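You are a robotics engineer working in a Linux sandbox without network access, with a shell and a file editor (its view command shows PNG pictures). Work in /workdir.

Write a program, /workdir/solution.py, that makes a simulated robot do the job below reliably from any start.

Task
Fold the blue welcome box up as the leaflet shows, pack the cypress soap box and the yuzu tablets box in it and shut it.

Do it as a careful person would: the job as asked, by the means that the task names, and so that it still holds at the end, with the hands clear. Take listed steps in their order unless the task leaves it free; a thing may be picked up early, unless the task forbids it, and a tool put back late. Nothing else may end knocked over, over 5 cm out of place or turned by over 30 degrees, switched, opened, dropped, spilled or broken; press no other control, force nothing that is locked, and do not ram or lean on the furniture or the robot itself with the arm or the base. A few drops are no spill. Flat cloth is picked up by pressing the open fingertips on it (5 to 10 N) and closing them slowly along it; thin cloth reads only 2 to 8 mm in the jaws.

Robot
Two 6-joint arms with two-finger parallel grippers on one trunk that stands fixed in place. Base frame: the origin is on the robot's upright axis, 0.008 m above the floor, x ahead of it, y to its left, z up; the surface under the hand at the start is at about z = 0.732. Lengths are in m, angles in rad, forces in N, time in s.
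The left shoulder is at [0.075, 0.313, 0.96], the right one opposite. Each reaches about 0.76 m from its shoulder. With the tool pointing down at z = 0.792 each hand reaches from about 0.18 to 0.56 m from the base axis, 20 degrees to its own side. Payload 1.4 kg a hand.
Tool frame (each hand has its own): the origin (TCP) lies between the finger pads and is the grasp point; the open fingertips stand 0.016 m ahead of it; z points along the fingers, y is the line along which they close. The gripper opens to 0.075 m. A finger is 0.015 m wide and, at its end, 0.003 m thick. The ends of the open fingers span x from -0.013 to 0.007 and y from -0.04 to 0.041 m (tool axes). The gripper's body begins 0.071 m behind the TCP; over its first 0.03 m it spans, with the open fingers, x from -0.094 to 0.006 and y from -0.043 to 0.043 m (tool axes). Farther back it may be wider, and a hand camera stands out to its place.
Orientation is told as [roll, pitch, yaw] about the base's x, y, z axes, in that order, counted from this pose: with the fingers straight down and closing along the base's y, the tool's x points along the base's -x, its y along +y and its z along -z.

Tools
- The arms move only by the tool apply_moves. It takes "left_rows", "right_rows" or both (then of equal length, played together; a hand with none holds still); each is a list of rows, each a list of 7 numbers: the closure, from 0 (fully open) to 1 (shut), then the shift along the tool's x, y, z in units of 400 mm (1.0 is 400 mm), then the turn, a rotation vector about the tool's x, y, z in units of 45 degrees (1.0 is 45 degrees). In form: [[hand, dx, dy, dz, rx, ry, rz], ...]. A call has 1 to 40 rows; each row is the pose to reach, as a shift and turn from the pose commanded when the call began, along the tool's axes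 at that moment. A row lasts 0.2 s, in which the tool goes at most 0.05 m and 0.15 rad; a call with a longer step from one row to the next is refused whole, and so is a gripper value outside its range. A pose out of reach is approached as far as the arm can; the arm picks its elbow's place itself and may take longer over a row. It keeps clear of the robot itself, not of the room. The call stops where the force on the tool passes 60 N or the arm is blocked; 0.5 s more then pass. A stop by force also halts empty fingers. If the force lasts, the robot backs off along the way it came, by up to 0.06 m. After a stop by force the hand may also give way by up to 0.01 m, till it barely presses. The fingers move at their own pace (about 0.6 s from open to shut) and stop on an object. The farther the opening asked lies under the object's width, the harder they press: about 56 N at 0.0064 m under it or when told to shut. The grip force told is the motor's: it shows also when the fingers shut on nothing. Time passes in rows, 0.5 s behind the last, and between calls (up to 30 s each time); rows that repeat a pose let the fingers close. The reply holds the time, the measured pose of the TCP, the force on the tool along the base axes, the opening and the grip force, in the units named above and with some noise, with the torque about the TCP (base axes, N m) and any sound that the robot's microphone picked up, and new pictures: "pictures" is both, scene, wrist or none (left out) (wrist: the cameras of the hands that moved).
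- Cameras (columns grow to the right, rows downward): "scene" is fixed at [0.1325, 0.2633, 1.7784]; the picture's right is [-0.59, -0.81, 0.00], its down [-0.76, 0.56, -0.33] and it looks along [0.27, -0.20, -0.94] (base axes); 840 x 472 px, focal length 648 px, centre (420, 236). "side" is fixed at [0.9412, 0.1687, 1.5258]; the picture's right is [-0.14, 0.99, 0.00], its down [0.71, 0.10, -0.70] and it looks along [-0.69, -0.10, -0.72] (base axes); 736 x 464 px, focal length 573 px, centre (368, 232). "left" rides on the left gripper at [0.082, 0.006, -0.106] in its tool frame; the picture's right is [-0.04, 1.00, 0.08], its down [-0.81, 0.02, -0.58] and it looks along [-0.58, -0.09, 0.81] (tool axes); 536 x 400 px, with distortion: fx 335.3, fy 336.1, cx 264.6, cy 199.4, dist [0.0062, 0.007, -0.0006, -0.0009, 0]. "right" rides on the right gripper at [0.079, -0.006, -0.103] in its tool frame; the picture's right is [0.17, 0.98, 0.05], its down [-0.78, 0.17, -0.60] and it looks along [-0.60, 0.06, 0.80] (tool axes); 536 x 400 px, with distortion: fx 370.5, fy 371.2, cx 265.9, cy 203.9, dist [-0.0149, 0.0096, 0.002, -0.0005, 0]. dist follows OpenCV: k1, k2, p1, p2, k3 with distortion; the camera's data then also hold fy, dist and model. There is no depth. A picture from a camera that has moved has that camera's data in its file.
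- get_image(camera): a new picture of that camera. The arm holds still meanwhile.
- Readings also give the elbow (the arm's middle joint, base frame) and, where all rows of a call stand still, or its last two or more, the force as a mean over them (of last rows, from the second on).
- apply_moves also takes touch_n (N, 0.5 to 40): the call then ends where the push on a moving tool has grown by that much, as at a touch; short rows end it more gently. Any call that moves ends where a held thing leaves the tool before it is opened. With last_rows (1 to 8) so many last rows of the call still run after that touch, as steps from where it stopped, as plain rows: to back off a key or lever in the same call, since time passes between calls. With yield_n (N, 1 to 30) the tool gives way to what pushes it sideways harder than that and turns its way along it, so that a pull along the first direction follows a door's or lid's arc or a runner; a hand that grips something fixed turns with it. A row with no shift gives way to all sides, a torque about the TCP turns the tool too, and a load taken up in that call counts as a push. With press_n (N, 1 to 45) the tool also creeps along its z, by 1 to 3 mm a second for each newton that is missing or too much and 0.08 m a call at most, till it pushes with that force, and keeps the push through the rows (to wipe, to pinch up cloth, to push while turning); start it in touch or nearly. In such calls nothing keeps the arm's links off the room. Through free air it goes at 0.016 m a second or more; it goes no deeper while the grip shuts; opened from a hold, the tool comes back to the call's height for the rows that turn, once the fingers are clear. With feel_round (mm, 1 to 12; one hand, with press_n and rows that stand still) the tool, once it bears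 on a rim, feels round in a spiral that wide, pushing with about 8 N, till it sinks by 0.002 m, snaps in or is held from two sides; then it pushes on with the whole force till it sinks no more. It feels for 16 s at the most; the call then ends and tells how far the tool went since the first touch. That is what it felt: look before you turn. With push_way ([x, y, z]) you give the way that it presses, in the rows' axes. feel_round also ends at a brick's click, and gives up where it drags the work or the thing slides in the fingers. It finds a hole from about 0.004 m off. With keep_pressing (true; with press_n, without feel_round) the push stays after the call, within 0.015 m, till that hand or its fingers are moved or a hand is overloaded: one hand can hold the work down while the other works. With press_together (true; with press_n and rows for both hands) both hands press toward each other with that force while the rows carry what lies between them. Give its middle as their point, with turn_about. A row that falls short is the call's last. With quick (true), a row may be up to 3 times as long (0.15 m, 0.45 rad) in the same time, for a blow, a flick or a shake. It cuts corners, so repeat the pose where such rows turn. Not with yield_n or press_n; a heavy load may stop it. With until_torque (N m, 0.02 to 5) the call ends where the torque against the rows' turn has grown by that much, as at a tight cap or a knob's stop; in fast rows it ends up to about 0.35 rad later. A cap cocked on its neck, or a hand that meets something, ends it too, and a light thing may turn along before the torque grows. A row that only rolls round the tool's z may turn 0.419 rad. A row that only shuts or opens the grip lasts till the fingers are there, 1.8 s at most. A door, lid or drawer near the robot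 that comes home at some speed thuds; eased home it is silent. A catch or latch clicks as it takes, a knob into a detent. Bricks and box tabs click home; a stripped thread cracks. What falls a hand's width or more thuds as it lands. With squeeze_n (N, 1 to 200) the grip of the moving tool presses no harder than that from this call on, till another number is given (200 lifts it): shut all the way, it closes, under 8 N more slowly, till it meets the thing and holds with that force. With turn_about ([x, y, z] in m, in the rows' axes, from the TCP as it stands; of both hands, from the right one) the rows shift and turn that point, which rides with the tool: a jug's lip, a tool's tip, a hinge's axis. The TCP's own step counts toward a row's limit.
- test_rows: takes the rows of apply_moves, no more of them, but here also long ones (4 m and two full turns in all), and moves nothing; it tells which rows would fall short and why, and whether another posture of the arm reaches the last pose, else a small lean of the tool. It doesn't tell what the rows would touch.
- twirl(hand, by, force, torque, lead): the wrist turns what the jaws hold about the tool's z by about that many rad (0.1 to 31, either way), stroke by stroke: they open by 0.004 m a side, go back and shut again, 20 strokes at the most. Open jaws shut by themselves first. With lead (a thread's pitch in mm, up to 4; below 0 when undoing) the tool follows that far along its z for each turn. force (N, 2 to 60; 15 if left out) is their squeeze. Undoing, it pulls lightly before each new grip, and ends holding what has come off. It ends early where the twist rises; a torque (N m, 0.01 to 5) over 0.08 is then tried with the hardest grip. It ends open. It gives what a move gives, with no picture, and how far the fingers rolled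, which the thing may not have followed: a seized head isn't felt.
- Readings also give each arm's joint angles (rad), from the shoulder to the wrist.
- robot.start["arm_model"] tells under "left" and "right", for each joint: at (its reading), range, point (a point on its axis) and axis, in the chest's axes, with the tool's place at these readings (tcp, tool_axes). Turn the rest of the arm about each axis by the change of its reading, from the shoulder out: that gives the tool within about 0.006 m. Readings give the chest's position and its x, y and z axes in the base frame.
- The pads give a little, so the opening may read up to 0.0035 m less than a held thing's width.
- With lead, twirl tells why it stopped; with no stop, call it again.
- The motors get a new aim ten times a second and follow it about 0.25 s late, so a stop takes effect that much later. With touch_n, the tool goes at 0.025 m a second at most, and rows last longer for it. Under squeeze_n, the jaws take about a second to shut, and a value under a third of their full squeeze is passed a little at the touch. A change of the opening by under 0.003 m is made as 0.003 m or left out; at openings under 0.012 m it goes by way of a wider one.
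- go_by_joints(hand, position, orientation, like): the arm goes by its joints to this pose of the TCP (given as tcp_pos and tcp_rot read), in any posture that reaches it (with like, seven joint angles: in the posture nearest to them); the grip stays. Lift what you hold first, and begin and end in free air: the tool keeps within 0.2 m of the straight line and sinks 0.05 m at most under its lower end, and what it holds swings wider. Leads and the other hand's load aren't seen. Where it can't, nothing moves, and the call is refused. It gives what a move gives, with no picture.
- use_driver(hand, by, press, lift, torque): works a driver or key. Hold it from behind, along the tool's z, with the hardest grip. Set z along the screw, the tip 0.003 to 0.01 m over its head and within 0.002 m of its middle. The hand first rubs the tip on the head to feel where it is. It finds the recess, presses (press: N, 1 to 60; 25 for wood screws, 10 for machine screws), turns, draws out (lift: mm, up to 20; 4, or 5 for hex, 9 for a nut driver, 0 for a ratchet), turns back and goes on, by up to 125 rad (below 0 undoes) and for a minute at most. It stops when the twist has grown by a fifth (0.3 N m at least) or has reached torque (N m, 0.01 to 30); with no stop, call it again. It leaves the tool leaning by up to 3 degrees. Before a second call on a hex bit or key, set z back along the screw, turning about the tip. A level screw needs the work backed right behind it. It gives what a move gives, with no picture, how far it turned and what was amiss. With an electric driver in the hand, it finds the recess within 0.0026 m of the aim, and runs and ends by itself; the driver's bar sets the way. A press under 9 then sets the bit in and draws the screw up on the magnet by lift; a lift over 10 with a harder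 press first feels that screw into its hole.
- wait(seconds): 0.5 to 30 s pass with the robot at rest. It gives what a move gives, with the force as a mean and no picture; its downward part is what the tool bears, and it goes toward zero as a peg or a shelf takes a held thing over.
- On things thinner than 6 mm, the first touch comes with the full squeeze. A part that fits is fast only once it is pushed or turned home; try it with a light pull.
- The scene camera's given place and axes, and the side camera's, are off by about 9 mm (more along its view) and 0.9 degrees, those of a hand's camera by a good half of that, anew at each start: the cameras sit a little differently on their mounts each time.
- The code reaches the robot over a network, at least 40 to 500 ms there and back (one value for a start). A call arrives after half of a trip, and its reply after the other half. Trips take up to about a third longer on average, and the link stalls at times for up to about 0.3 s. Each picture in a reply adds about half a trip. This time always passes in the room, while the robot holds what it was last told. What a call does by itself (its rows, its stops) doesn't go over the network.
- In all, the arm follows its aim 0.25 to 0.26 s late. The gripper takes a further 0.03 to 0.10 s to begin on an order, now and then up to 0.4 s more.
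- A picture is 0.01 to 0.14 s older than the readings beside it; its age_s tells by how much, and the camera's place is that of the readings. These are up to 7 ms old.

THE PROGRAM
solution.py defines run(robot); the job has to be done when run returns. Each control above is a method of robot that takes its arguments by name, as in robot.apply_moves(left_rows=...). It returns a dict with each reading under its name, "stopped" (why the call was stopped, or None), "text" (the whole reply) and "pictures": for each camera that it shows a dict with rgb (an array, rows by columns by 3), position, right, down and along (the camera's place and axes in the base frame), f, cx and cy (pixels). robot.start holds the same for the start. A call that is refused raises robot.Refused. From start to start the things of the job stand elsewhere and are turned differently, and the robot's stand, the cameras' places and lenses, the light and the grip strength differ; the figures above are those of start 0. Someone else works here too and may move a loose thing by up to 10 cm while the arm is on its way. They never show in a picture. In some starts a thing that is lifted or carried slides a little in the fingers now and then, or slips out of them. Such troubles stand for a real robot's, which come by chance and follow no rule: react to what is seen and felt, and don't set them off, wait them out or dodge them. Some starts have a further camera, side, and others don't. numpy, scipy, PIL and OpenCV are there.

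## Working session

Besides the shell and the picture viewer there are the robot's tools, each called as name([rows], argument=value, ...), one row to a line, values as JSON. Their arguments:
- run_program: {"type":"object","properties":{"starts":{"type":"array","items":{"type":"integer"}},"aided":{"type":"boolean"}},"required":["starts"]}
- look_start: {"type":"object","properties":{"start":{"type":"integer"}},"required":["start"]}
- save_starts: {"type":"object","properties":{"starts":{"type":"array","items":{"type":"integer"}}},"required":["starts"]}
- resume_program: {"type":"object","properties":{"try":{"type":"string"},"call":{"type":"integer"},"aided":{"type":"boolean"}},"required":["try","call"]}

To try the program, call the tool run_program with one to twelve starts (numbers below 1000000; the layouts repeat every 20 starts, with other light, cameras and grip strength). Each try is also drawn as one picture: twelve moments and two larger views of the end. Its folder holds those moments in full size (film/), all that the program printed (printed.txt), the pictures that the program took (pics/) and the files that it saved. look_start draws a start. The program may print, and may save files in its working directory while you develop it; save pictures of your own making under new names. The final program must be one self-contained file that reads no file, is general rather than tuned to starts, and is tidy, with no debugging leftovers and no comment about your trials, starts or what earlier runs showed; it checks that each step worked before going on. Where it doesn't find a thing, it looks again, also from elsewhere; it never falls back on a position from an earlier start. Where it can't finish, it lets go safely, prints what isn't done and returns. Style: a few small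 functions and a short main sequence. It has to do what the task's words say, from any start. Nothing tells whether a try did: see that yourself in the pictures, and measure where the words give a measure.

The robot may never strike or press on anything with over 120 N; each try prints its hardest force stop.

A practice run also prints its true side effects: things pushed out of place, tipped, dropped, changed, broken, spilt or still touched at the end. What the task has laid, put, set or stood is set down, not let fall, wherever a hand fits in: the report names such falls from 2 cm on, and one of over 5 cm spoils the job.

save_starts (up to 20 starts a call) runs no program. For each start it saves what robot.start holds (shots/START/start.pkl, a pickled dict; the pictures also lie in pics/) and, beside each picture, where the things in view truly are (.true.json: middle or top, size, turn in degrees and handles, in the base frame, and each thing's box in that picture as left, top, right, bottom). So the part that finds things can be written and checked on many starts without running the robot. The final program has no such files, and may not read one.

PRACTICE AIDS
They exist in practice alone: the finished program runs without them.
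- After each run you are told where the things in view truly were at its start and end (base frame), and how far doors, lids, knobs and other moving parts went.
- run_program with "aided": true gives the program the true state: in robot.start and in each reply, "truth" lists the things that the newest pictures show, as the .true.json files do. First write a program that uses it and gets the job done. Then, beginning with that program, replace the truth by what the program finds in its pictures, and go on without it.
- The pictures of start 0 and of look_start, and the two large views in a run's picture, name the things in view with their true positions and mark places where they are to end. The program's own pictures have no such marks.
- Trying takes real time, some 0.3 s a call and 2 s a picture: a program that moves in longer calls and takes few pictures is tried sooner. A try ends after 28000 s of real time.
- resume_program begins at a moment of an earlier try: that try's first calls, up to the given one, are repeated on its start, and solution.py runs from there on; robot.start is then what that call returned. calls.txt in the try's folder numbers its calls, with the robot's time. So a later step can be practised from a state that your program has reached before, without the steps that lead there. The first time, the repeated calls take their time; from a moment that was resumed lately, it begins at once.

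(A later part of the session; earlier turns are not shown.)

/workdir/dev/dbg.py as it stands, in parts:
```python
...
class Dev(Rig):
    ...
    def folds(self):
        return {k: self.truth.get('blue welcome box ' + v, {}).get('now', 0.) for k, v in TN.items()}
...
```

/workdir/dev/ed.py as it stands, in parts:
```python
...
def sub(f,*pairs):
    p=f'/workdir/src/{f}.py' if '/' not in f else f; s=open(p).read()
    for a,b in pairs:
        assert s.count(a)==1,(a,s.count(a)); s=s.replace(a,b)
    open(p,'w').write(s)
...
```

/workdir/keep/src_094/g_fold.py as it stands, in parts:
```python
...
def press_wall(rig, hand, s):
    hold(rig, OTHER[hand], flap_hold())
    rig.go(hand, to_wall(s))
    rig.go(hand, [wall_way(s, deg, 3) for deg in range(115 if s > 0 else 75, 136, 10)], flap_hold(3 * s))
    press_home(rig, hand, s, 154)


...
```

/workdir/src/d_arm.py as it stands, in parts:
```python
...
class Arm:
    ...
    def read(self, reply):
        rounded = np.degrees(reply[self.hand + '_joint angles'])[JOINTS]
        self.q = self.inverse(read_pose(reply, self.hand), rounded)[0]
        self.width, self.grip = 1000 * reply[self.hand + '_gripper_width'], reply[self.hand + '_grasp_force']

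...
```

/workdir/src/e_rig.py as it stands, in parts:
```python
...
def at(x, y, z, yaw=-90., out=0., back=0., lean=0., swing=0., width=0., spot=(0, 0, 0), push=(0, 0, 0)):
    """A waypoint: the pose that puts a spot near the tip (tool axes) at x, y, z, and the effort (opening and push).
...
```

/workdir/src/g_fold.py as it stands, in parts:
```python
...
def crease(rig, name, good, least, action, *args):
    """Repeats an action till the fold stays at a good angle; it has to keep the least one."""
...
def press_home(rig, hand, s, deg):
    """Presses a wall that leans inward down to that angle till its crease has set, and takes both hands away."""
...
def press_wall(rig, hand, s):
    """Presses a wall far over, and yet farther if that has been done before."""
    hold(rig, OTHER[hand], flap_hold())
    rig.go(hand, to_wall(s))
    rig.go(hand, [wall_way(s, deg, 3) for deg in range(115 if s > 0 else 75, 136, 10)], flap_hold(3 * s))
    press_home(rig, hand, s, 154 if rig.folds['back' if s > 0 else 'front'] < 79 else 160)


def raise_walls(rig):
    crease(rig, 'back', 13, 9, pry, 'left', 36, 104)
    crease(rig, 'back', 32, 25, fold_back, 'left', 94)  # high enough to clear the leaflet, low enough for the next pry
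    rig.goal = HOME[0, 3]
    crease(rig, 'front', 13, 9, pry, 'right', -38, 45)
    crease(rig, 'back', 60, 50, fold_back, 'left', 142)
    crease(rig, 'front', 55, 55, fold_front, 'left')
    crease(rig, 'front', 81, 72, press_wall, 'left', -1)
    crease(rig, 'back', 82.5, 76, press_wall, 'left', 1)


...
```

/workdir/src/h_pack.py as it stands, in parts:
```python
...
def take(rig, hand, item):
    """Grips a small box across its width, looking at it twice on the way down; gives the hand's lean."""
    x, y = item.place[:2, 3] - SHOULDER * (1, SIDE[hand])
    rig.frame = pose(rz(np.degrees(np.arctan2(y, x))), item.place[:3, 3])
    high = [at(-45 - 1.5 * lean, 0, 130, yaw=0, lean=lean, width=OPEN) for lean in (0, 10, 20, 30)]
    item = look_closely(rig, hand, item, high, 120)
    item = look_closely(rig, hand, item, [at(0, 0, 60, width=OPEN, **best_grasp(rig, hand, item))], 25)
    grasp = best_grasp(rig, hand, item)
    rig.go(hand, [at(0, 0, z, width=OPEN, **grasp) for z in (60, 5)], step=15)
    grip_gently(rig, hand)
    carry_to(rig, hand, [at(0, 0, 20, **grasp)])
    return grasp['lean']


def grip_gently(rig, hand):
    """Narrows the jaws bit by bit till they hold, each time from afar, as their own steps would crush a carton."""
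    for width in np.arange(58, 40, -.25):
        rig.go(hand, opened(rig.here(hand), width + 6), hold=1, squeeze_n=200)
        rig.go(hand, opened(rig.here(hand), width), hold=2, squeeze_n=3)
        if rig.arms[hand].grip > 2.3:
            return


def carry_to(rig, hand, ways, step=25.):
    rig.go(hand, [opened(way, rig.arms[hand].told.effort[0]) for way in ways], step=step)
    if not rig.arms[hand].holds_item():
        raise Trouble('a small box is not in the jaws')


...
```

```bash
cd /workdir && cat src/d_arm.py src/e_rig.py
```

```text
# ---------------------------------------------------------------- the arms

TIP = 16.3
OPEN = 75.
MIRROR = np.diag([1., -1., 1., 1.])
JOINTS = [0, 1, 3, 4, 5, 6]
MASSES = np.array([.1, 1.47, .98, .47, .4, .65])  # kg, of the link behind each joint
SAG = np.array([0, .05, .05, .35, .1, 0])  # degrees per N m that the joints' readings miss
PLAY = np.array([0, 0, 0, .12, .1, 0])
STIFFNESS = np.array([80, 80, 80, 30, 15, 15])  # N m per rad
ERRORS = np.array([2] * 6 + [15] * 3 + [1] * 3 + [3, 3, 6] + [.5] * 3)  # of the joints, the base and the camera's mount
Row = namedtuple('Row', 'q tool tip effort')


class Trouble(Exception):
    """A step has gone wrong."""


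class Arm:
    """An arm's kinematics, its calibration and what it was last told."""

    def __init__(self, start, hand):
        model, chest = start['arm_model'][hand], np.array(start['chest position'])
        self.zero, self.range = (np.degrees(model[k])[JOINTS] for k in ('at', 'range'))
        self.range[2, 0] = 24  # the elbow is kept short of its dead point
        self.points = 1000 * (np.array(model['point'])[JOINTS] + chest)
        self.axes = np.array([a / norm(a) for a in np.array(model['axis'])[JOINTS]])
        self.tool = pose(Rotation.from_matrix(np.array(model['tool_axes']).T).as_matrix(), 1000 * (model['tcp'] + chest))
        self.hand, self.offsets, self.base, self.mount = hand, np.zeros(6), np.eye(4), np.eye(4)
        self.read(start)
        self.settle(self.width)
        self.lens = start['pictures'][hand]
        self.eye = pose(p=(0, 0, -TIP)) @ self.bracket(self.lens)

    def read(self, reply):
        rounded = np.degrees(reply[self.hand + '_joint angles'])[JOINTS]
        self.q = self.inverse(read_pose(reply, self.hand), rounded)[0]
        self.width, self.grip = 1000 * reply[self.hand + '_gripper_width'], reply[self.hand + '_grasp_force']

    def holds_item(self):
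        return 36 < self.width < 62 and self.grip > 1

    def settle(self, width):
        """Takes the measured pose as the commanded one, as the robot does after a stop."""
        self.told = Row(self.q, self.forward(self.q)[0], self.tip(), np.r_[width, 0, 0, 0])

    def fall_short(self, before, miss):
        """Takes the last row back toward the one before, by the distance and the angle that the robot has refused."""
        s = min(1, np.dot(miss, (1, 2)) / (np.dot(gap(before.tool, self.told.tool), (1, 2)) + 1e-6))
        q = self.told.q * (1 - s) + before.q * s
        self.told = self.told._replace(q=q, tool=self.forward(q)[0], tip=between(self.told.tip, before.tip, s))

    def forward(self, q):
        """The tool's pose, and a point and the axis of each joint."""
        m, points, axes = np.eye(4), [], []
        for point, axis, deg in zip(self.points, self.axes, q - self.zero):
            m = m @ about(point, axis, deg)
            points.append(carry(m, point))
            axes.append(m[:3, :3] @ axis)
        return m @ self.tool, np.array(points), np.array(axes)

    def inverse(self, goal, q):
        """The joint angles near q for a pose of the tool, and by how much they miss it."""
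        for _ in range(30):
            m, points, axes = self.forward(q)
            miss = np.r_[goal[:3, 3] - m[:3, 3], 3 * to_vec(goal[:3, :3] @ m[:3, :3].T)]
            if norm(miss) < .02:
                break
            j = np.vstack([np.radians(np.cross(axes, m[:3, 3] - points)).T, 3 * axes.T])
            for _ in range(2):  # once more without the joints that are at their limits
                step = np.linalg.solve(j.T @ j + 1e-3 * np.eye(6), j.T @ miss)
                j = j * (np.clip(q + step, *self.range.T) != q)
            q = np.clip(q + step * min(1, 25 / np.abs(step).max()), *self.range.T)
        return q, norm(miss)

    def bend(self, q):
        """How far the joints give under the arm's own weight, beyond their readings."""
        tool, p, axes = self.forward(q)
        middles = np.array([p[1], *(p[1:4] + p[2:5]) / 2, p[5], carry(tool, (-44, 0, -85))])
        load = np.array([np.cross(MASSES[j:] @ (middles[j:] - p[j]), (0, 0, -.00981)) @ axes[j] for j in range(6)])
        return SAG * load + PLAY * np.tanh(load / .03)

    def tip(self):
        """The true pose of the point between the fingertips."""
        return self.base @ self.forward(self.q + self.offsets + self.bend(self.q))[0] @ pose(p=(0, 0, TIP))

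    def bracket(self, pic):
        """The camera's pose on the tool, as its data give it."""
        return inv(self.forward(self.q)[0]) @ camera_pose(pic)

    def camera(self, pic):
        return self.tip() @ pose(p=(0, 0, -TIP)) @ self.bracket(pic) @ self.mount

    def sees(self, tip, points):
        """How many of the points the camera has in view at that pose of the tip."""
        uv = project(self.lens, tip @ self.eye, points) / self.lens['rgb'].shape[1::-1]
        return np.all((uv > .04) & (uv < (.96, .75)), 1).sum()

    def command(self, tip, push, q):
        """The joint angles to ask for so that the tip is at that pose and pushes with that force, and the miss."""
        tip = inv(self.base) @ tip
        true, miss = self.inverse(tip @ pose(p=(0, 0, -TIP)), q + self.offsets)
        _, points, axes = self.forward(true)
        torques = np.cross(axes, tip[:3, 3] - points) @ (push @ self.base[:3, :3]) / 1000
        return true - self.offsets - self.bend(true - self.offsets) + torques * (np.degrees(1 / STIFFNESS) + SAG), miss

    def row(self, tip, effort, q):
        q, miss = self.command(tip, effort[1:], q)
        if miss > 60:
            raise Trouble(f'a pose is out of the {self.hand} hand\'s reach')
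        return Row(q, self.forward(q)[0], tip, effort)

    def encode(self, row):
        m = inv(self.told.tool) @ row.tool
        return np.r_[np.clip(1 - row.effort[0] / OPEN, 0, 1), m[:3, 3] / 400, to_vec(m[:3, :3]) / 45].tolist()

    def room(self, tip):
        """The margin that a pose of the tip leaves to the joints' limits and to the stand's beam."""
        q, miss = self.command(tip, np.zeros(3), np.array([0., 40, 80, 50, 90, 0]))
        parts = carry(self.forward(q)[0], [(-44, 0, -78), (90, 0, -118)])
        beam = np.hypot(parts[:, 0] - 145, np.maximum(parts[:, 2] - 880, 0)) - (79, 55)
        return min(*(q - self.range[:, 0]), *(self.range[:, 1] - q), *beam) - miss

    def calibrate(self, sightings, place):
        """Fits the joints' offsets, the base and the camera's mount to pictures of the flat blank."""
        def camera(x, q, bracket):
            return nudge(x[6:12]) @ inv(place) @ self.forward(q + x[:6])[0] @ bracket @ nudge(x[12:])

        def misses(x):
            slips = [(weight, inv(seen) @ camera(x, q, bracket)) for q, bracket, seen, weight in fits]
            return np.concatenate([weight @ np.r_[m[:3, 3], to_vec(m[:3, :3])] for weight, m in slips])

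        x, fits = np.zeros(18), []
        for q, bracket, pic in sightings:
            fit = fit_camera(View(pic, place @ camera(x, q, bracket)), place, (1, 4) if len(fits) > 3 else (1, 4, 12))
            if fit:
                spread = .64 * inv(fit[1]) + np.diag([.3] * 3 + [.08] * 3) ** 2
                fits.append((q, bracket, fit[0], np.linalg.cholesky(inv(spread)).T))
                x, _ = solve(misses, ERRORS, 3 if len(fits) > 4 else 100, x)
        if len(fits) < 6 or np.median(np.abs(misses(x))) > 2:
            return None
        return x[:6], place @ nudge(x[6:12]) @ inv(place), nudge(x[12:])


# ---------------------------------------------------------------- moving and looking

def at(x, y, z, yaw=-90., out=0., back=0., lean=0., swing=0., width=0., spot=(0, 0, 0), push=(0, 0, 0)):
    """A waypoint: the pose that puts a spot near the tip (tool axes) at x, y, z, and the effort (opening and push).

    The hand leans toward its own side by out, toward the robot by back and toward its camera by lean; swing turns the
    leaning hand about the upright."""
    tip = pose(rz(swing) @ ry(-back) @ rx(-out) @ rz(yaw) @ ry(-lean) @ DOWN, (x, y, z)) @ pose(p=np.negative(spot))
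    return tip, np.r_[width, push].astype(float)


def shifted(way, *shift):
    return pose(p=shift) @ way[0], way[1]


def pushing(way, *push):
    return way[0], np.r_[way[1][0], push]


def opened(way, width):
    return way[0], np.r_[width, way[1][1:]]


def mirrored(hand, m):
    return m if hand == 'left' else MIRROR @ m @ MIRROR


TABLE = 740.
SHOULDER = np.array([75., 313.])
HOME = pose(p=(380, 0, TABLE))  # where the box is folded
PARK = at(-105, 225, 175, yaw=-60, out=20, width=OPEN)
ABREAST = at(10, 215, 175, yaw=-105, out=20, width=OPEN)
AWAY = at(-180, 530, 210, yaw=-30, width=OPEN)


class Rig:
    """The robot with its arms and cameras, and the box as it was last seen."""

    def __init__(self, robot):
        self.robot, self.arms = robot, {hand: Arm(robot.start, hand) for hand in HANDS}
        self.scene = camera_pose(robot.start['pictures']['scene'])
        self.frame, self.place, self.folds, self.heard = HOME, HOME, dict.fromkeys(PANELS, 0.), ''
        self.goal = HOME[0, 3]

    def in_place(self, slack=1):
        """Whether the box lies straight ahead, at the distance that is its goal for now."""
        off = self.place[0, 3] - self.goal, self.place[1, 3], gap(self.place, HOME)[1]
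        return np.all(np.abs(off) < np.multiply(slack, (12, 20, 4)))

    def own(self, hand, m):
        """A pose as it is written in that hand's waypoints."""
        return mirrored(hand, inv(self.frame) @ m)

    def here(self, hand):
        """The hand's last waypoint, without its push."""
        told = self.arms[hand].told
        return pushing((self.own(hand, told.tip), told.effort), 0, 0, 0)

    def trail(self, hand):
        """How far the hand has stayed short of its last waypoint."""
        return (self.here(hand)[0] - self.own(hand, self.arms[hand].tip()))[:3, 3]

    def room(self, hand, way):
        return self.arms[hand].room(self.frame @ mirrored(hand, way[0]))

    def sees(self, hand, way, points):
        return self.arms[hand].sees(self.frame @ mirrored(hand, way[0]), points)

    def plan(self, ways, step):
        """Rows, each for all hands that move, on straight lines through the waypoints."""
        rows = [{hand: self.arms[hand].told for hand in ways}]
        for i in range(max(map(len, ways.values()))):
            was, goals = rows[-1], {}
            for hand, way in ways.items():
                tip, (width, x, y, z) = way[min(i, len(way) - 1)]
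                goals[hand] = self.frame @ mirrored(hand, tip), np.r_[width, self.frame[:3, :3] @ (x, SIDE[hand] * y, z)]
            count = 1 + int(max(max(*np.divide(gap(was[hand].tip, tip), (step, 7)), norm((effort - was[hand].effort)[1:]) / 6)
                                for hand, (tip, effort) in goals.items()))
            for s in np.arange(1, count + 1) / count:
                rows.append({hand: self.arms[hand].row(between(was[hand].tip, tip, s),
                                                       was[hand].effort * (1 - s) + effort * s, rows[-1][hand].q)
                             for hand, (tip, effort) in goals.items()})
        return rows[1:]

    def bridge(self, rows):
        """The rows with more of them between those that lie too far apart for the robot."""
        out = [{hand: self.arms[hand].told for hand in rows[0]}]
        for row in rows:
            was = out[-1]
            count = 1 + int(max(max(np.divide(gap(was[hand].tool, r.tool), (45, 7.8))) for hand, r in row.items()))
            for s in np.arange(1, count + 1) / count:
                angles = {hand: was[hand].q * (1 - s) + r.q * s for hand, r in row.items()}
                out.append({hand: row[hand]._replace(q=q, tool=self.arms[hand].forward(q)[0]) for hand, q in angles.items()})
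        return out[1:]

    def go(self, hand, way, other=None, step=35., hold=0, **options):
        """Moves a hand, and with it the other one, through waypoints and holds the last for so many rows."""
        rows = self.plan({h: w if isinstance(w, list) else [w] for h, w in ((hand, way), (OTHER[hand], other)) if w}, step)
        rows += rows[-1:] * hold
        while rows:
            rows, options = self.play(self.bridge(rows), options), {}

    def play(self, rows, options):
        """Sends one call's worth of rows and gives those that remain."""
        told = {hand: arm.told for hand, arm in self.arms.items()}
        reply = self.robot.apply_moves(**{hand + '_rows': [self.arms[hand].encode(row[hand]) for row in rows[:40]]
                                          for hand in rows[0]}, **options)
        text, steps = reply['text'], [{**told, **row} for row in [told, *rows]]
        ended = re.search(r'(?:in |\()row (\d+)', text)
        done = int(ended.group(1)) if ended else min(40, len(rows))
        self.heard += ' '.join(re.findall(r'heard.*', text))
        for hand, arm in self.arms.items():
            arm.read(reply)
            arm.told = steps[done][hand]
            short = re.search(hand + r' hand out of reach.*?short by ([\d.]+) m and ([\d.]+) rad', text)
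            if reply['stopped']:
                arm.settle(arm.told.effort[0])
            elif short:
                arm.fall_short(steps[done - 1][hand], np.array(short.groups(), float) * (1000, 57.3))
        if reply['stopped'] and 'left the tool' in text:
            return steps[done + 1:] or steps[-1:]
        if reply['stopped'] or ended and any(gap(self.arms[h].told.tip, row.tip)[0] > 15 for h, row in rows[-1].items()):
            raise Trouble(f"a move has ended early ({reply['stopped'] or 'out of reach'})")
        return [] if ended else rows[40:]

    def park(self, way=PARK):
        self.frame = HOME
        self.go('left', way, way, hold=1, squeeze_n=200)
        for hand, arm in self.arms.items():
            if np.greater(gap(arm.told.tip, arm.tip()), (9, 4)).any():
                arm.settle(OPEN)
                self.go(hand, way, hold=1)

    def retreat(self):
        """Lowers a small box that is still held, lets go and lifts both hands off the work."""
        self.frame, ways = HOME, []
        for hand, arm in self.arms.items():
            if arm.holds_item():
                self.go(hand, shifted(self.here(hand), 0, 0, 5 - self.here(hand)[0][2, 3]), step=10)
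            slack = self.own(hand, arm.tip()), np.r_[min(OPEN, arm.width + 10), 0, 0, 0]
            ways.append([slack] * 4 + [shifted(slack, 0, 0, max(0, 130 - slack[0][2, 3]))])
        self.go('left', *ways, squeeze_n=200)
        self.park()

    def view(self, camera):
        pic = self.robot.get_image(camera=camera)['pictures'][camera]
        return View(pic, self.scene if camera == 'scene' else self.arms[camera].camera(pic))

    def look(self, *choices, hands=HANDS):
        """Sees where the box is and how it is folded, and makes its frame that of the next moves."""
        views = [self.view(camera) for camera in ('scene', *hands)]
        if self.folds['front'] > 45 and any('front' in choice[0] for choice in choices):
            self.park(ABREAST)  # only from here does the rim of an upright front wall stand out against the table
            views += [self.view(hand) for hand in HANDS]
            self.park()
        self.place, self.folds, count = track_box(views, self.place, self.folds, choices)
        self.frame = self.place
        if count < 80:
            raise Trouble('the box is not to be seen')


def angles(name, low, high, step=3):
    return [{name: deg} for deg in range(low, high + 1, step)]


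def find_blank(rig):
    """Finds the flat blank in the scene camera, and that camera's true pose over it."""
    for way in (AWAY, shifted(AWAY, 150, -100, 50), PARK):
        rig.park(way)
        view = rig.view('scene')
        place, score = search_box(view, pose(p=(340, 0, TABLE)), {}, 280, range(-70, 71, 2))
        fit = score > .55 and fit_camera(view, place, [1])
        if fit:
            rig.place, rig.scene = place, place @ fit[0]
            return
    raise Trouble('the flat box is not to be seen')


SURVEY = [(-90, 10, 0, 150), (-90, -20, 20, 90), (-60, 0, -15, 150), (-30, 25, 0, 90), (0, 0, 10, 150), (0, 45, -15, 150),
          (0, -20, -15, 90), (40, 25, 20, 90), (45, 55, -10, 150), (80, 55, 20, 100), (80, 20, 0, 150), (80, 25, 30, 150)]


def survey(rig, hand):
    """Pictures of the blank from a hand's camera at each of SURVEY's yaws, leans and heights."""
    arm, rim, sightings = rig.arms[hand], carry(rig.place, RIM), []
    for yaw, out, back, z in SURVEY:
        ways = [at(x - HOME[0, 3], y, z, yaw, out, back, width=OPEN)
                for x in range(240, 450, 40) for y in range(-120, 330, 40) if np.hypot(x, y) < 450]
        ways.sort(key=lambda w: -rig.sees(hand, w, rim))
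        way = next((w for w in ways if rig.room(hand, w) > 8), None)
        if way:
            rig.go(hand, way, hold=2)
            pic = rig.view(hand).pic
            sightings.append((arm.q + arm.bend(arm.q), arm.bracket(pic), pic))
    rig.go(hand, [at(-60, 250, 190, yaw=20, width=OPEN), AWAY])
    return sightings


def calibrate(rig):
    """Finds the blank and measures both arms' errors against it."""
    for _ in range(3):
        find_blank(rig)
        fits = {hand: arm.calibrate(survey(rig, hand), rig.place) for hand, arm in rig.arms.items()}
        now = track_box([rig.view('scene')], rig.place, {}, [])[0]
        if all(fits.values()) and gap(now, rig.place)[0] < 2:
            break
    else:
        raise Trouble('the arms could not be measured against the box')
    for hand, arm in rig.arms.items():
        arm.offsets, arm.base, arm.mount = fits[hand]
    tip = HOME @ at(-60, 0, 50)[0]
    read = [arm.row(mirrored(hand, tip), np.zeros(4), arm.q).tool[:2, 3] for hand, arm in rig.arms.items()]
    centred = pose(p=(*np.mean(read, 0) - tip[:2, 3], 0))
    rig.place, rig.scene = centred @ rig.place, centred @ rig.scene
    for arm in rig.arms.values():
        arm.base = centred @ arm.base
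        arm.told = arm.told._replace(tip=arm.tip())
```

```bash
cd /workdir && cat dev/ed.py dev/mk.sh dev/sum.py
```

```text
import re
def sub(f,*pairs):
    p=f'/workdir/src/{f}.py' if '/' not in f else f; s=open(p).read()
    for a,b in pairs:
        assert s.count(a)==1,(a,s.count(a)); s=s.replace(a,b)
    open(p,'w').write(s)
def fn(f,name,new):
    p=f'/workdir/src/{f}.py'; s=open(p).read()
    m=re.search(r'^( *)def '+name+r'\([^\n]*\n(?:\1 [^\n]*\n|\n(?=\1 ))*',s,re.M)
    open(p,'w').write(s[:m.start()]+new.lstrip('\n')+(s[m.end():] if new else s[m.end():].lstrip('\n')))
#!/bin/bash
# mk.sh [python assignments: RESUME=('046_start9',120) STOP='pry' PICS=('roll_side',)]
cd /workdir; (cat src/*.py dev/hook.py; echo "RESUME, STOP, PICS = None, None, ()"; for a in "$@"; do echo "$a"; done) > solution.py; python3 -m py_compile solution.py
# sum.py RUN..: one compact line per try, with anomalies only
import sys,glob,os,re
for d in sorted(sum((glob.glob(f'/workdir/runs/{a}*') for a in sys.argv[1:]),[]),key=lambda d:(d.split('_')[0],int(d.split('start')[1]))):
    if not os.path.exists(d+'/trace.txt'): print(os.path.basename(d),open(d+'/printed.txt').read()[-200:]); continue
    L=[l.rstrip('\n').split(' ',2)[1:] for l in open(d+'/trace.txt') if l[0]=='0']; o=[]; last=None; key=None
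    for n,s in L:
        w=s.split()
        if w[0] in('blank','near') or 'heard: click' in s: continue
        if w[0] in('cal','c','y'): continue
        if w[0]=='spot':
            if min(map(float,re.findall(r'([\d.]+)@',s)))<.6: o.append(f'[{n} {s.strip()}]')
        elif w[0]=='look':
            m=key and re.search(r' '+key+r'(-?\d+)',s)
            if m: o[idx]=o[idx].split('=')[0]+'='+m.group(1)
            e=re.search(r' e(-?\d+),(-?\d+),(-?\d+)',s); bad=[x for x in re.findall(r'([a-z]+)(-?\d+)([+-]\d+)',s) if abs(int(x[2]))>(9 if x[0] not in('rt','ri','lt','li','tuck') else 40)]
            if e and max(abs(int(x)) for x in e.groups())>3 or bad: o.append(f"[{n}{e.group(0) if e else ''} {' '.join(''.join(b) for b in bad)}]")
        elif w[0] in('!','TROUBLE','FAILED','DONE','STOP','CRASH'): o.append(f'[{n} {s[:400 if w[0]=="CRASH" else 110]}]'.replace("the arm would meet the ",""))
        else:
            h=w[1][0] if len(w)>1 else ''
            key={'pry':'back' if h=='l' else 'front','fold_back':'back','fold_front':'front','press_wall':'back' if w[-1]=='1' else 'front','fold_ear':h+w[-1][0]+'e','roll_side':h+'t','seat':h+'t','fold_wing':h+'w','close_lid':'lid'}.get(w[0])
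            o.append((f'{n}:' if s==last else '')+w[0].replace('fold_','').replace('_side','').replace('_wall','')); idx=len(o)-1; last=s
    print(os.path.basename(d),' '.join(o))
```

```bash
cd /workdir && ls runs/098_start70; grep -n "grip_gently\|carry_to" runs/098_start70/trace.txt | head -60 | tail -30; cat dev/hook.py | head -120
```

```text
calls.txt
film
film.png
log.pkl
pics
printed.txt
solution.py
states.pkl
trace.txt
68:1 95 grip_gently+3 || r 1,2,8 e1,2,3
69:1 96 grip_gently+4 || r 0,1,7 e0,1,2
70:1 97 grip_gently+3 || r 1,2,9 e1,2,4
71:1 98 grip_gently+4 || r 1,1,7 e1,1,2
72:1 99 grip_gently+3 || r 1,3,9 e1,3,4
73:1 100 grip_gently+4 || r 0,1,7 e0,1,2
74:1 101 grip_gently+3 || r 1,3,8 e1,3,3
75:1 102 grip_gently+4 || r 1,1,7 e1,1,2
76:1 103 grip_gently+3 || r 0,1,8 e0,1,3
77:1 104 grip_gently+4 || r 1,1,7 e1,1,2
78:1 105 grip_gently+3 || r 0,1,8 e0,1,3
79:1 106 grip_gently+4 || r 0,1,7 e0,1,2
80:1 107 grip_gently+3 || r 1,2,8 e1,2,3
81:1 108 grip_gently+4 || r 1,2,7 e1,2,2
82:1 109 grip_gently+3 || r 1,3,8 e1,3,3
83:1 110 grip_gently+4 || r 1,1,7 e1,1,2
84:1 111 grip_gently+3 || r 1,1,7 e1,1,2
85:1 112 grip_gently+4 || r 0,1,7 e0,1,2
86:1 113 grip_gently+3 || r 1,2,9 e1,2,4
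87:1 114 grip_gently+4 || r 1,2,7 e1,2,2
88:1 115 grip_gently+3 || r 1,3,8 e1,3,3
89:1 116 grip_gently+4 || r 1,2,7 e1,2,2
104:1 132 grip_gently+3 || r 0,0,6 e0,0,1
105:1 133 grip_gently+4 || r 0,0,6 e0,0,1
106:1 134 grip_gently+3 || r 0,1,6 e0,1,1
107:1 135 grip_gently+4 || r -1,0,5 e-1,0,0
108:1 136 grip_gently+3 || r -1,0,5 e-1,0,0
109:1 137 grip_gently+4 || r -1,0,4 e-1,0,-1
110:1 138 grip_gently+3 || r -2,-1,4 e-2,-1,-1
111:1 139 grip_gently+4 || r -1,0,5 e-1,0,0


# ================================================================ DEV HOOK
import pickle, time, glob, sys, os, traceback
np.set_printoptions(precision=1, suppress=True, linewidth=200)
TN = {'front': 'front wall', 'back': 'back wall', 'lid': 'lid', 'tuck': 'tuck flap'}
for _h in HANDS:
    TN.update({f'{_h} {a}': f'{_h} {b}' for a, b in (('front ear', 'front ear'), ('back ear', 'back ear'), ('outer', 'outer wall'), ('top', 'wall top'), ('inner', 'inner wall'), ('wing', 'lid wing'))})
SL = "slide"
KNOWN = ('time', 'left_', 'right_', 'left joints', 'right joints', 'chest', 'taken', 'stops so far')
def ints(v): return ','.join(str(int(round(x))) for x in v)
def short(k): return ''.join(w[0] for w in k.split()) if ' ' in k else k
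def xyw(m): return np.r_[m[:2, 3], to_vec(m[:3, :3])[2]]
class D:
    log, truth, n, W, rig, shown, lines, states, t0 = [], {}, 0, None, None, {}, [], {}, time.time()
def say(s, level=0):
    D.lines.append((level, D.n, s))
    with open('trace.txt', 'a') as f: f.write(f"{level} {D.n} {s}\n")
def where():
    f = sys._getframe(); o = []
    while f:
        if f.f_code.co_name not in ('where', 'note', 'call', 'play', 'go', 'view', 'run', 'attempt', 'dev_attempt', 'dev_play', 'dev_look', '<listcomp>', '<genexpr>', '<dictcomp>', 'carry_to'):
            return f'{f.f_code.co_name}+{f.f_lineno - f.f_code.co_firstlineno}'
        f = f.f_back
def tfolds(): return {'floor': D.truth.get('blue welcome box', {}).get('tilt', 0), **{k: D.truth.get('blue welcome box ' + v, {}).get('now', 0.) for k, v in TN.items()}}
def tpose(name, deg=0):
    t = D.truth.get(name)
    if t is None: return None
    m = pose(rz(t['yaw'] + deg), (*1000 * np.array(t['centre'][:2]), TABLE))
    return m if D.W is None else D.W @ m
def tbox(): return tpose('blue welcome box', 90)
class Proxy:
    def __init__(self, robot): self._r, self.start, self.Refused = robot, robot.start, robot.Refused; self.note(robot.start)
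    def note(self, reply):
        for t in reply.get('truth') or []: D.truth[t['name']] = t
        for l in reply['text'].split('\n'):
            if not l.startswith(KNOWN): say(f"! {where()} {l.replace('out of reach, approached as far as the arm can', '')[:140]}", int('left the tool' in l))
    def __getattr__(self, k):
        def call(**a):
            if k == 'apply_moves' and any(where().startswith(p) for p in PICS): a['pictures'] = 'both'
            r = getattr(self._r, k)(**a); D.n += 1; self.note(r); D.reply = r
            return r
        return call
def record(rig, kind, **k):
    D.log.append(dict(kind=kind, n=D.n, tag=where(), frame=rig.frame, place=rig.place, folds=dict(rig.folds), tbox=tbox(), tfolds=tfolds(), items={n: (tpose(n), D.truth[n]) for n in D.truth if n.endswith(('soap box', 'tablets box'))},
                      qs={h: a.q for h, a in rig.arms.items()}, ws={h: a.width for h, a in rig.arms.items()}, **k))
_play, _view, _look, _attempt, _spot, _find, _fb = Rig.play, Rig.view, Rig.look, attempt, spot_items, find_items, find_blank
def dev_play(rig, rows, options):
    last = rows[:40][-1]
    try: return _play(rig, rows, options)
    finally:
        record(rig, 'move')
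        for c, p in (D.reply.get('pictures') or {}).items():
            if c != 'side': record(rig, 'pic', cam=c, pic=p, camera=rig.scene if c == 'scene' else rig.arms[c].camera(p))
        f = tfolds(); ch = {k: v for k, v in f.items() if abs(v - D.shown.get(k, 0)) > 1.5}; D.shown.update(ch)
        e = ' '.join(f"{h[0]} {ints(rig.own(h, a.tip())[:2, 3])},{rig.own(h, a.tip())[2, 3]:.{int(where().startswith(SL))}f} e{ints((rig.own(h, a.tip()) - rig.own(h, last[h].tip))[:3, 3])}" + (f" w{a.width:.0f}" if abs(a.width - last[h].effort[0]) > 2 else '') for h, a in rig.arms.items() if h in last)
        b = xyw(inv(rig.place) @ tbox()) if D.truth and D.W is not None else [0]
        say(f"{where()} {' '.join(f'{short(k)}={v:.0f}' for k, v in ch.items())}|{'box ' + ints(b) if max(map(abs, b)) > 2.5 else ''}| {e}" + ''.join(f' {f[k] if k in f else D.reply[k]:.1f}' for k in FINE), 1)
def dev_view(rig, camera):
    v = _view(rig, camera); record(rig, 'pic', cam=camera, pic=v.pic, camera=v.camera); D.log[-1]['tag'] = sys._getframe(1).f_code.co_name + ' ' + sys._getframe(2).f_code.co_name
    return v
def dev_look(rig, *choices, hands=HANDS):
    before = rig.place, dict(rig.folds); t = time.time()
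    try: _look(rig, *choices, hands=hands)
    finally:
        record(rig, 'look', before=before, choices=choices, hands=hands); f = tfolds(); names = {k for c in choices for d in c for k in d} - {'floor'}
        if D.truth: say(f"  look {ints(xyw(rig.place))} e{ints(xyw(inv(tbox()) @ rig.place))} " + ' '.join(f'{short(k)}{f[k]:.0f}{v - f[k]:+.0f}' for k, v in rig.folds.items() if k in names or abs(v - f[k]) > (4 if ' ' not in k else 15) or abs(f[k] - D.lastf.get(k, 0)) > 4))
        else: say(f"  look {ints(xyw(rig.place))} " + ' '.join(f'{short(k)}{v:.0f}' for k, v in rig.folds.items() if k in names))
        D.lastf = f
D.lastf = {}
def snapshot(rig):
    D.states[D.n] = pickle.dumps(dict(time=D.reply.get('time'), step=D.step, W=D.W, truth=D.truth, rig={k: v for k, v in vars(rig).items() if k not in ('robot', 'arms')}, arms={h: dict(vars(a), told=tuple(a.told), lens=dict(a.lens, rgb=np.zeros((*a.lens['rgb'].shape[:2], 0)))) for h, a in rig.arms.items()}))
def dev_attempt(rig, action, *args):
    if action.__name__ == STOP: raise SystemExit
    snapshot(rig); say(f"{action.__name__} {' '.join(str(a) for a in args if isinstance(a, (str, int)))}")
    def act(*a):
        try: action(*a)
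        except Trouble as e: say(f'TROUBLE {e}'); raise
    o = _attempt(rig, act, *args)
    if ONCE: raise SystemExit
    if action.__name__ in ('put_in', 'set_aside', 'close_lid') and D.truth:
        say('  ' + ' '.join(f"{n[0]} {ints(xyw(inv(tbox()) @ tpose(n)))} z{1000 * (t['foot_top_z'][0] - D.truth['blue welcome box']['foot_top_z'][0]):.0f} t{t['tilt']}" for n, t in D.truth.items() if n.endswith(('soap box', 'tablets box'))))
    return o
def item_text(i):
    T = [tpose(n) for n in D.truth if n.endswith(('soap box', 'tablets box'))]
    e = min((xyw(inv(t) @ i.place) for t in T), key=lambda e: norm(e[:2])) if T else None
    return f"{i.score:.2f}@{ints(i.place[:2, 3])}" + (f" e{ints([*e[:2], (e[2] + 90) % 180 - 90])}" if e is not None and norm(e[:2]) < 40 else '')
def spot_items(rig, count):
    o = _spot(rig, count); say('  spot ' + ' | '.join(map(item_text, o))); return o
def find_items(view, centre, reach, *a):
    o = _find(view, centre, reach, *a)
    if reach < 200: say('  near ' + ' | '.join(map(item_text, o[:2])))
    return o
_contents = contents
def contents(rig):
    o = _contents(rig); say('  near c' + ints(100 * o)); return o
def find_blank(rig):
    _fb(rig); say(f'blank {ints(xyw(rig.place))}')
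Rig.play, Rig.view, Rig.look, attempt = dev_play, dev_view, dev_look, dev_attempt
def run(robot):
    first = 0
    try:
        if 'arm_model' in robot.start and not RESUME: rig = Rig(Proxy(robot))
        else:
            S = pickle.load(open(glob.glob(f'/workdir/runs/{RESUME[0]}*')[0] + '/states.pkl', 'rb')); s = pickle.loads(S[RESUME[1]])
            rig = Rig.__new__(Rig); rig.goal = 380.; vars(rig).update(s['rig']); rig.arms = {}; D.W, D.truth, D.n, first = s['W'], s['truth'], RESUME[1], s['step']; D.reply = robot.start; D.shown = tfolds()
            for h, v in s['arms'].items(): rig.arms[h] = Arm.__new__(Arm); vars(rig.arms[h]).update(v, told=Row(*v['told']))
            rig.robot = Proxy(robot); rig.folds.update(FIX)
            for h, a in rig.arms.items():
                if not hasattr(a, 'lens'): a.lens = rig.view(h).pic; a.eye = pose(p=(0, 0, -TIP)) @ a.bracket(a.lens)
        D.rig, D.step = rig, first
        if DO: exec(DO, {**globals(), 'rig': rig}); raise SystemExit
        for D.step in range(first, len(STEPS)):
            STEPS[D.step][1](rig)
            if D.step == 0:
                if D.truth: D.W = rig.place @ inv(tbox())
                say('cal ' + ' '.join(f'{ints(a.offsets)} m{ints(a.mount[:3, 3])}' for a in rig.arms.values()) + (f' W{ints(xyw(inv(HOME) @ D.W @ HOME))}' if D.truth else '')); snapshot(rig)
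        say('DONE')
    except Trouble as e: say(f'FAILED {e}')
    except SystemExit: say('STOP')
```

```bash
cd /workdir && head -c 1500 runs/098_start70/calls.txt; echo; sed -n 112,122p runs/098_start70/calls.txt | cut -c1-400; awk '$2>=114 && $2<=122' runs/098_start70/trace.txt; ls runs | grep -E "^09[5-7]"; grep -h grip_gently runs/09[5-7]*/trace.txt | tail -12
```

```text
1 2.0 s apply_moves
2 2.2 s get_image
3 5.8 s apply_moves
4 6.1 s get_image
5 8.5 s apply_moves
6 8.7 s get_image
7 11.4 s apply_moves
8 11.6 s get_image
9 14.1 s apply_moves
10 14.3 s get_image
11 16.8 s apply_moves
12 17.0 s get_image
13 19.9 s apply_moves
14 20.1 s get_image
15 23.4 s apply_moves
16 23.6 s get_image
17 26.8 s apply_moves
18 27.0 s get_image
19 29.7 s apply_moves
20 29.9 s get_image
21 31.7 s apply_moves
22 31.9 s get_image
23 34.8 s apply_moves
24 35.0 s get_image
25 37.6 s apply_moves
26 37.8 s get_image
27 42.5 s apply_moves
28 53.5 s apply_moves
29 53.7 s get_image
30 56.5 s apply_moves
31 56.8 s get_image
32 59.6 s apply_moves
33 59.8 s get_image
34 62.3 s apply_moves
35 62.5 s get_image
36 65.2 s apply_moves
37 65.3 s get_image
38 68.8 s apply_moves
39 69.0 s get_image
40 72.5 s apply_moves
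41 72.7 s get_image
42 76.0 s apply_moves
43 76.2 s get_image
44 78.9 s apply_moves
45 79.1 s get_image
46 81.0 s apply_moves
47 81.2 s get_image
48 83.7 s apply_moves
49 84.0 s get_image
50 86.4 s apply_moves
51 86.6 s get_image
52 91.2 s apply_moves
53 99.0 s get_image
54 100.5 s apply_moves
55 100.7 s get_image
56 101.0 s get_image
57 105.5 s get_image
58 109.7 s get_image
59 110.1 s get_image
60 114.4 s apply_moves
61 114.6 s get_image
62 118.7 s apply_moves
63 118.9 s get_image
64 121.8 s apply_moves
65 122.9 s apply_moves
66 124.2 s apply_moves
67 125.5 s apply_moves
68 127.1 s apply_moves
69 128.4 s apply_moves
70 129.7 s apply_moves
71 131.1 s apply_moves
7
112 187.5 s apply_moves
113 188.9 s apply_moves
114 190.2 s apply_moves
115 191.5 s apply_moves
116 192.9 s apply_moves
117 193.8 s apply_moves
118 197.4 s apply_moves
119 199.7 s apply_moves
120 202.7 s apply_moves
121 205.7 s apply_moves
122 205.9 s get_image
1 114 grip_gently+4 || r 1,2,7 e1,2,2
1 115 grip_gently+3 || r 1,3,8 e1,3,3
1 116 grip_gently+4 || r 1,2,7 e1,2,2
1 117 take+10 || r -3,-5,9 e-3,-5,-11
1 118 set_aside+4 || r -1,0,18 e-1,0,-2
0 118 TROUBLE a small box is not in the jaws
1 119 retreat+8 || l -178,530,211 e0,0,0 r 168,219,126 e1,0,-4
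1 120 park+2 || l -106,225,175 e-1,0,0 r -103,226,175 e2,1,0
0 120   c 218,-241,61 z0 t0 y 145,252,104 z0 t0
1 121 park+2 || l -179,530,210 e1,0,0 r -181,529,210 e-1,-1,0
095_start48
096_start49
097_start55
```

```bash
cd /workdir && cat runs/095_start48/printed.txt | tail -30 | cut -c1-300; grep "^0 " runs/098_start70/trace.txt | head -12
python3 - <<'EOF'
exec(open('/workdir/dev/ed.py').read())
sub('g_fold',
 ('''    """Presses a wall far over, and yet farther if that has been done before."""\n''', '''    """Presses a wall that stands up far over, so that it springs back to upright."""\n'''),
 ("press_home(rig, hand, s, 154 if rig.folds['back' if s > 0 else 'front'] < 79 else 160)", "press_home(rig, hand, s, 154)"),
 ("crease(rig, 'back', 82.5, 76,", "crease(rig, 'back', 80, 76,"))
sub('h_pack',
 ("hold=2, squeeze_n=3)", "hold=2, squeeze_n=5)"),
 ("grip > 2.3", "grip > 3.8"),
 ("carry_to(rig, hand, [at(0, 0, 20, **grasp)])", "carry_to(rig, hand, [at(0, 0, 20, **grasp)] * 3)"))
EOF
diff -r src keep/src_098
```

```text
STOP 1169 s
0 2 blank 392,142,-6
0 53 cal 0,0,1,4,-1,0 m0,-1,-4 0,0,0,-3,0,0 m3,0,-2 W-3,-17,-1
0 57   spot 1.11@561,348 e0,2,-2 | 0.53@576,-112 e0,0,1
0 57 set_aside 
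0 61   near 0.62@578,-112 e0,-2,1
0 63   near 0.46@579,-113 e-1,-3,1
0 118 TROUBLE a small box is not in the jaws
0 120   c 218,-241,61 z0 t0 y 145,252,104 z0 t0
0 124   spot 1.12@561,348 e0,2,-2 | 1.06@584,-149 e0,1,1
0 124 set_aside 
0 128   near 0.63@588,-151 e1,-3,1
0 130   near 0.38@586,-151 e-1,-2,1
diff -r src/g_fold.py keep/src_098/g_fold.py
195c195
<     """Presses a wall that stands up far over, so that it springs back to upright."""
---
>     """Presses a wall far over, and yet farther if that has been done before."""
199c199
<     press_home(rig, hand, s, 154)
---
>     press_home(rig, hand, s, 154 if rig.folds['back' if s > 0 else 'front'] < 79 else 160)
210c210
<     crease(rig, 'back', 80, 76, press_wall, 'left', 1)
---
>     crease(rig, 'back', 82.5, 76, press_wall, 'left', 1)
diff -r src/h_pack.py keep/src_098/h_pack.py
42c42
<     carry_to(rig, hand, [at(0, 0, 20, **grasp)] * 3)
---
>     carry_to(rig, hand, [at(0, 0, 20, **grasp)])
50,51c50,51
<         rig.go(hand, opened(rig.here(hand), width), hold=2, squeeze_n=5)
<         if rig.arms[hand].grip > 3.8:
---
>         rig.go(hand, opened(rig.here(hand), width), hold=2, squeeze_n=3)
>         if rig.arms[hand].grip > 2.3:
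```

```bash
cd /workdir && diff -r src keep/src_098; dev/mk.sh "RESUME=('098_start70',57)" ONCE=1 "FINE=('right_grasp_force',)"; tail -4 solution.py
```

```text
diff -r src/g_fold.py keep/src_098/g_fold.py
195c195
<     """Presses a wall that stands up far over, so that it springs back to upright."""
---
>     """Presses a wall far over, and yet farther if that has been done before."""
199c199
<     press_home(rig, hand, s, 154)
---
>     press_home(rig, hand, s, 154 if rig.folds['back' if s > 0 else 'front'] < 79 else 160)
210c210
<     crease(rig, 'back', 80, 76, press_wall, 'left', 1)
---
>     crease(rig, 'back', 82.5, 76, press_wall, 'left', 1)
diff -r src/h_pack.py keep/src_098/h_pack.py
42c42
<     carry_to(rig, hand, [at(0, 0, 20, **grasp)] * 3)
---
>     carry_to(rig, hand, [at(0, 0, 20, **grasp)])
50,51c50,51
<         rig.go(hand, opened(rig.here(hand), width), hold=2, squeeze_n=5)
<         if rig.arms[hand].grip > 3.8:
---
>         rig.go(hand, opened(rig.here(hand), width), hold=2, squeeze_n=3)
>         if rig.arms[hand].grip > 2.3:
RESUME, STOP, PICS = None, None, ()
RESUME=('098_start70',57)
ONCE=1
FINE=('right_grasp_force',)
```

resume_program(try="098_start70", call=57, aided=true)

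```text
start 70: the program ran to its end; ended at 221 s after 76 calls; force stops 0; side effects: none; picture: runs/099_start70/film.png
truly, at the start (base frame, m): blue welcome box middle [0.394, 0.13, 0.739], turned -95.0 degrees; cypress soap box middle [0.581, -0.092, 0.746], turned 88.0 degrees; blue welcome box inside top [0.398, 0.13, 0.74], turned -95.0 degrees; yuzu tablets box middle [0.56, 0.368, 0.745], turned 99.0 degrees; blue welcome box left inner wall middle [0.411, 0.316, 0.739], turned to -0.0 degrees (shut 90.0, open 0.0); blue welcome box left front ear middle [0.326, 0.249, 0.739], turned to -0.0 degrees (shut 90.0, open 0.0); blue welcome box left wall top middle [0.408, 0.284, 0.739], turned to -0.0 degrees (shut 90.0, open 0.0); blue welcome box left outer wall middle [0.405, 0.252, 0.739], turned to -0.0 degrees (shut 90.0, open 0.0); blue welcome box right inner wall middle [0.377, -0.055, 0.739], turned to -0.0 degrees (shut 90.0, open 0.0); blue welcome box right wall top middle [0.38, -0.024, 0.739], turned to -0.0 degrees (shut 90.0, open 0.0)
truly, at the end (base frame, m): blue welcome box middle [0.394, 0.13, 0.739], turned -95.0 degrees; cypress soap box middle [0.554, -0.198, 0.746], turned 1.0 degrees; blue welcome box inside top [0.398, 0.13, 0.74], turned -95.0 degrees; yuzu tablets box middle [0.56, 0.368, 0.745], turned 99.0 degrees; blue welcome box left front ear middle [0.326, 0.249, 0.739], turned to -0.0 degrees (shut 90.0, open 0.0); blue welcome box front wall middle [0.314, 0.138, 0.739], turned to 0.0 degrees (shut 90.0, open 0.0); blue welcome box left outer wall middle [0.405, 0.252, 0.739], turned to -0.0 degrees (shut 90.0, open 0.0); blue welcome box left wall top middle [0.408, 0.284, 0.739], turned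 to -0.0 degrees (shut 90.0, open 0.0); blue welcome box left inner wall middle [0.411, 0.316, 0.739], turned to -0.0 degrees (shut 90.0, open 0.0); blue welcome box right inner wall middle [0.377, -0.055, 0.739], turned to -0.0 degrees (shut 90.0, open 0.0); blue welcome box left back ear middle [0.483, 0.235, 0.739], turned to 0.0 degrees (shut 90.0, open 0.0); blue welcome box right wall top middle [0.38, -0.024, 0.739], turned to -0.0 degrees (shut 90.0, open 0.0); blue welcome box right front ear middle [0.305, 0.026, 0.739], turned to -0.0 degrees (shut 90.0, open 0.0); blue welcome box back wall middle [0.474, 0.123, 0.739], turned to -0.0 degrees (shut 90.0, open 0.0); blue welcome box right outer wall middle [0.383, 0.008, 0.739], turned to -0.0 degrees (shut 90.0, open 0.0); blue welcome box right back ear middle [0.463, 0.011, 0.739], turned to 0.0 degrees (shut 90.0, open 0.0)
truly, parts that move: blue welcome box left inner wall turns from 90 (shut) to 0 (open) degrees: -0 at the start, -0 to -0 on the way, -0 at the end; blue welcome box left front ear turns from 90 (shut) to 0 (open) degrees: -0 at the start, -0 to -0 on the way, -0 at the end; blue welcome box left wall top turns from 90 (shut) to 0 (open) degrees: -0 at the start, -0 to -0 on the way, -0 at the end; blue welcome box left outer wall turns from 90 (shut) to 0 (open) degrees: -0 at the start, -0 to -0 on the way, -0 at the end; blue welcome box right inner wall turns from 90 (shut) to 0 (open) degrees: -0 at the start, -0 to -0 on the way, -0 at the end; blue welcome box right wall top turns from 90 (shut) to 0 (open) degrees: -0 at the start, -0 to -0 on the way, -0 at the end; blue welcome box front wall turns from 90 (shut) to 0 (open) degrees: 0 at the start, 0 to 0 on the way, 0 at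 the end; blue welcome box left back ear turns from 90 (shut) to 0 (open) degrees: 0 at the start, 0 to 0 on the way, 0 at the end
STOP 152 s
```

```bash
cd /workdir && tail -26 runs/099_start70/trace.txt
```

```text
1 109 grip_gently+3 || r 1,3,8 e1,3,3 0.1
1 110 grip_gently+4 || r 0,1,7 e0,1,2 0.2
1 111 grip_gently+3 || r 0,2,7 e0,2,2 0.0
1 112 grip_gently+4 || r 1,1,7 e1,1,2 0.0
1 113 grip_gently+3 || r 1,2,7 e1,2,2 0.0
1 114 grip_gently+4 || r 1,2,7 e1,2,2 0.5
1 115 grip_gently+3 || r 1,1,7 e1,1,2 0.0
1 116 grip_gently+4 || r 0,1,8 e0,1,3 0.1
1 117 grip_gently+3 || r 1,5,9 e1,5,4 0.1
1 118 grip_gently+4 || r 0,2,8 e0,2,3 0.1
1 119 grip_gently+3 || r 0,2,8 e0,2,3 0.0
1 120 grip_gently+4 || r 0,2,8 e0,2,3 3.1
1 121 grip_gently+3 || r 0,2,8 e0,2,3 0.1
1 122 grip_gently+4 || r 0,2,8 e0,2,3 0.7
1 123 grip_gently+3 || r 0,1,8 e0,1,3 0.0
1 124 grip_gently+4 || r 0,1,8 e0,1,3 0.1
1 125 grip_gently+3 || r 0,1,8 e0,1,3 0.2
1 126 grip_gently+4 || r 1,1,7 e1,1,2 3.1
1 127 grip_gently+3 || r 0,2,8 e0,2,3 0.1
1 128 grip_gently+4 || r 0,1,7 e0,1,2 53.8
1 129 take+10 || r -2,-5,8 e-2,-5,-12 54.4
1 130 set_aside+4 || r -5,0,12 e-5,0,-8 53.9
1 131 set_down+2 || r 0,-1,10 e0,-1,5 54.7
1 132 set_down+4 || r -1,0,90 e-1,0,-5 0.0
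1 133 park+2 || l -106,226,175 e-1,1,0 r -103,226,174 e2,1,-1 0.1
0 133 STOP
```

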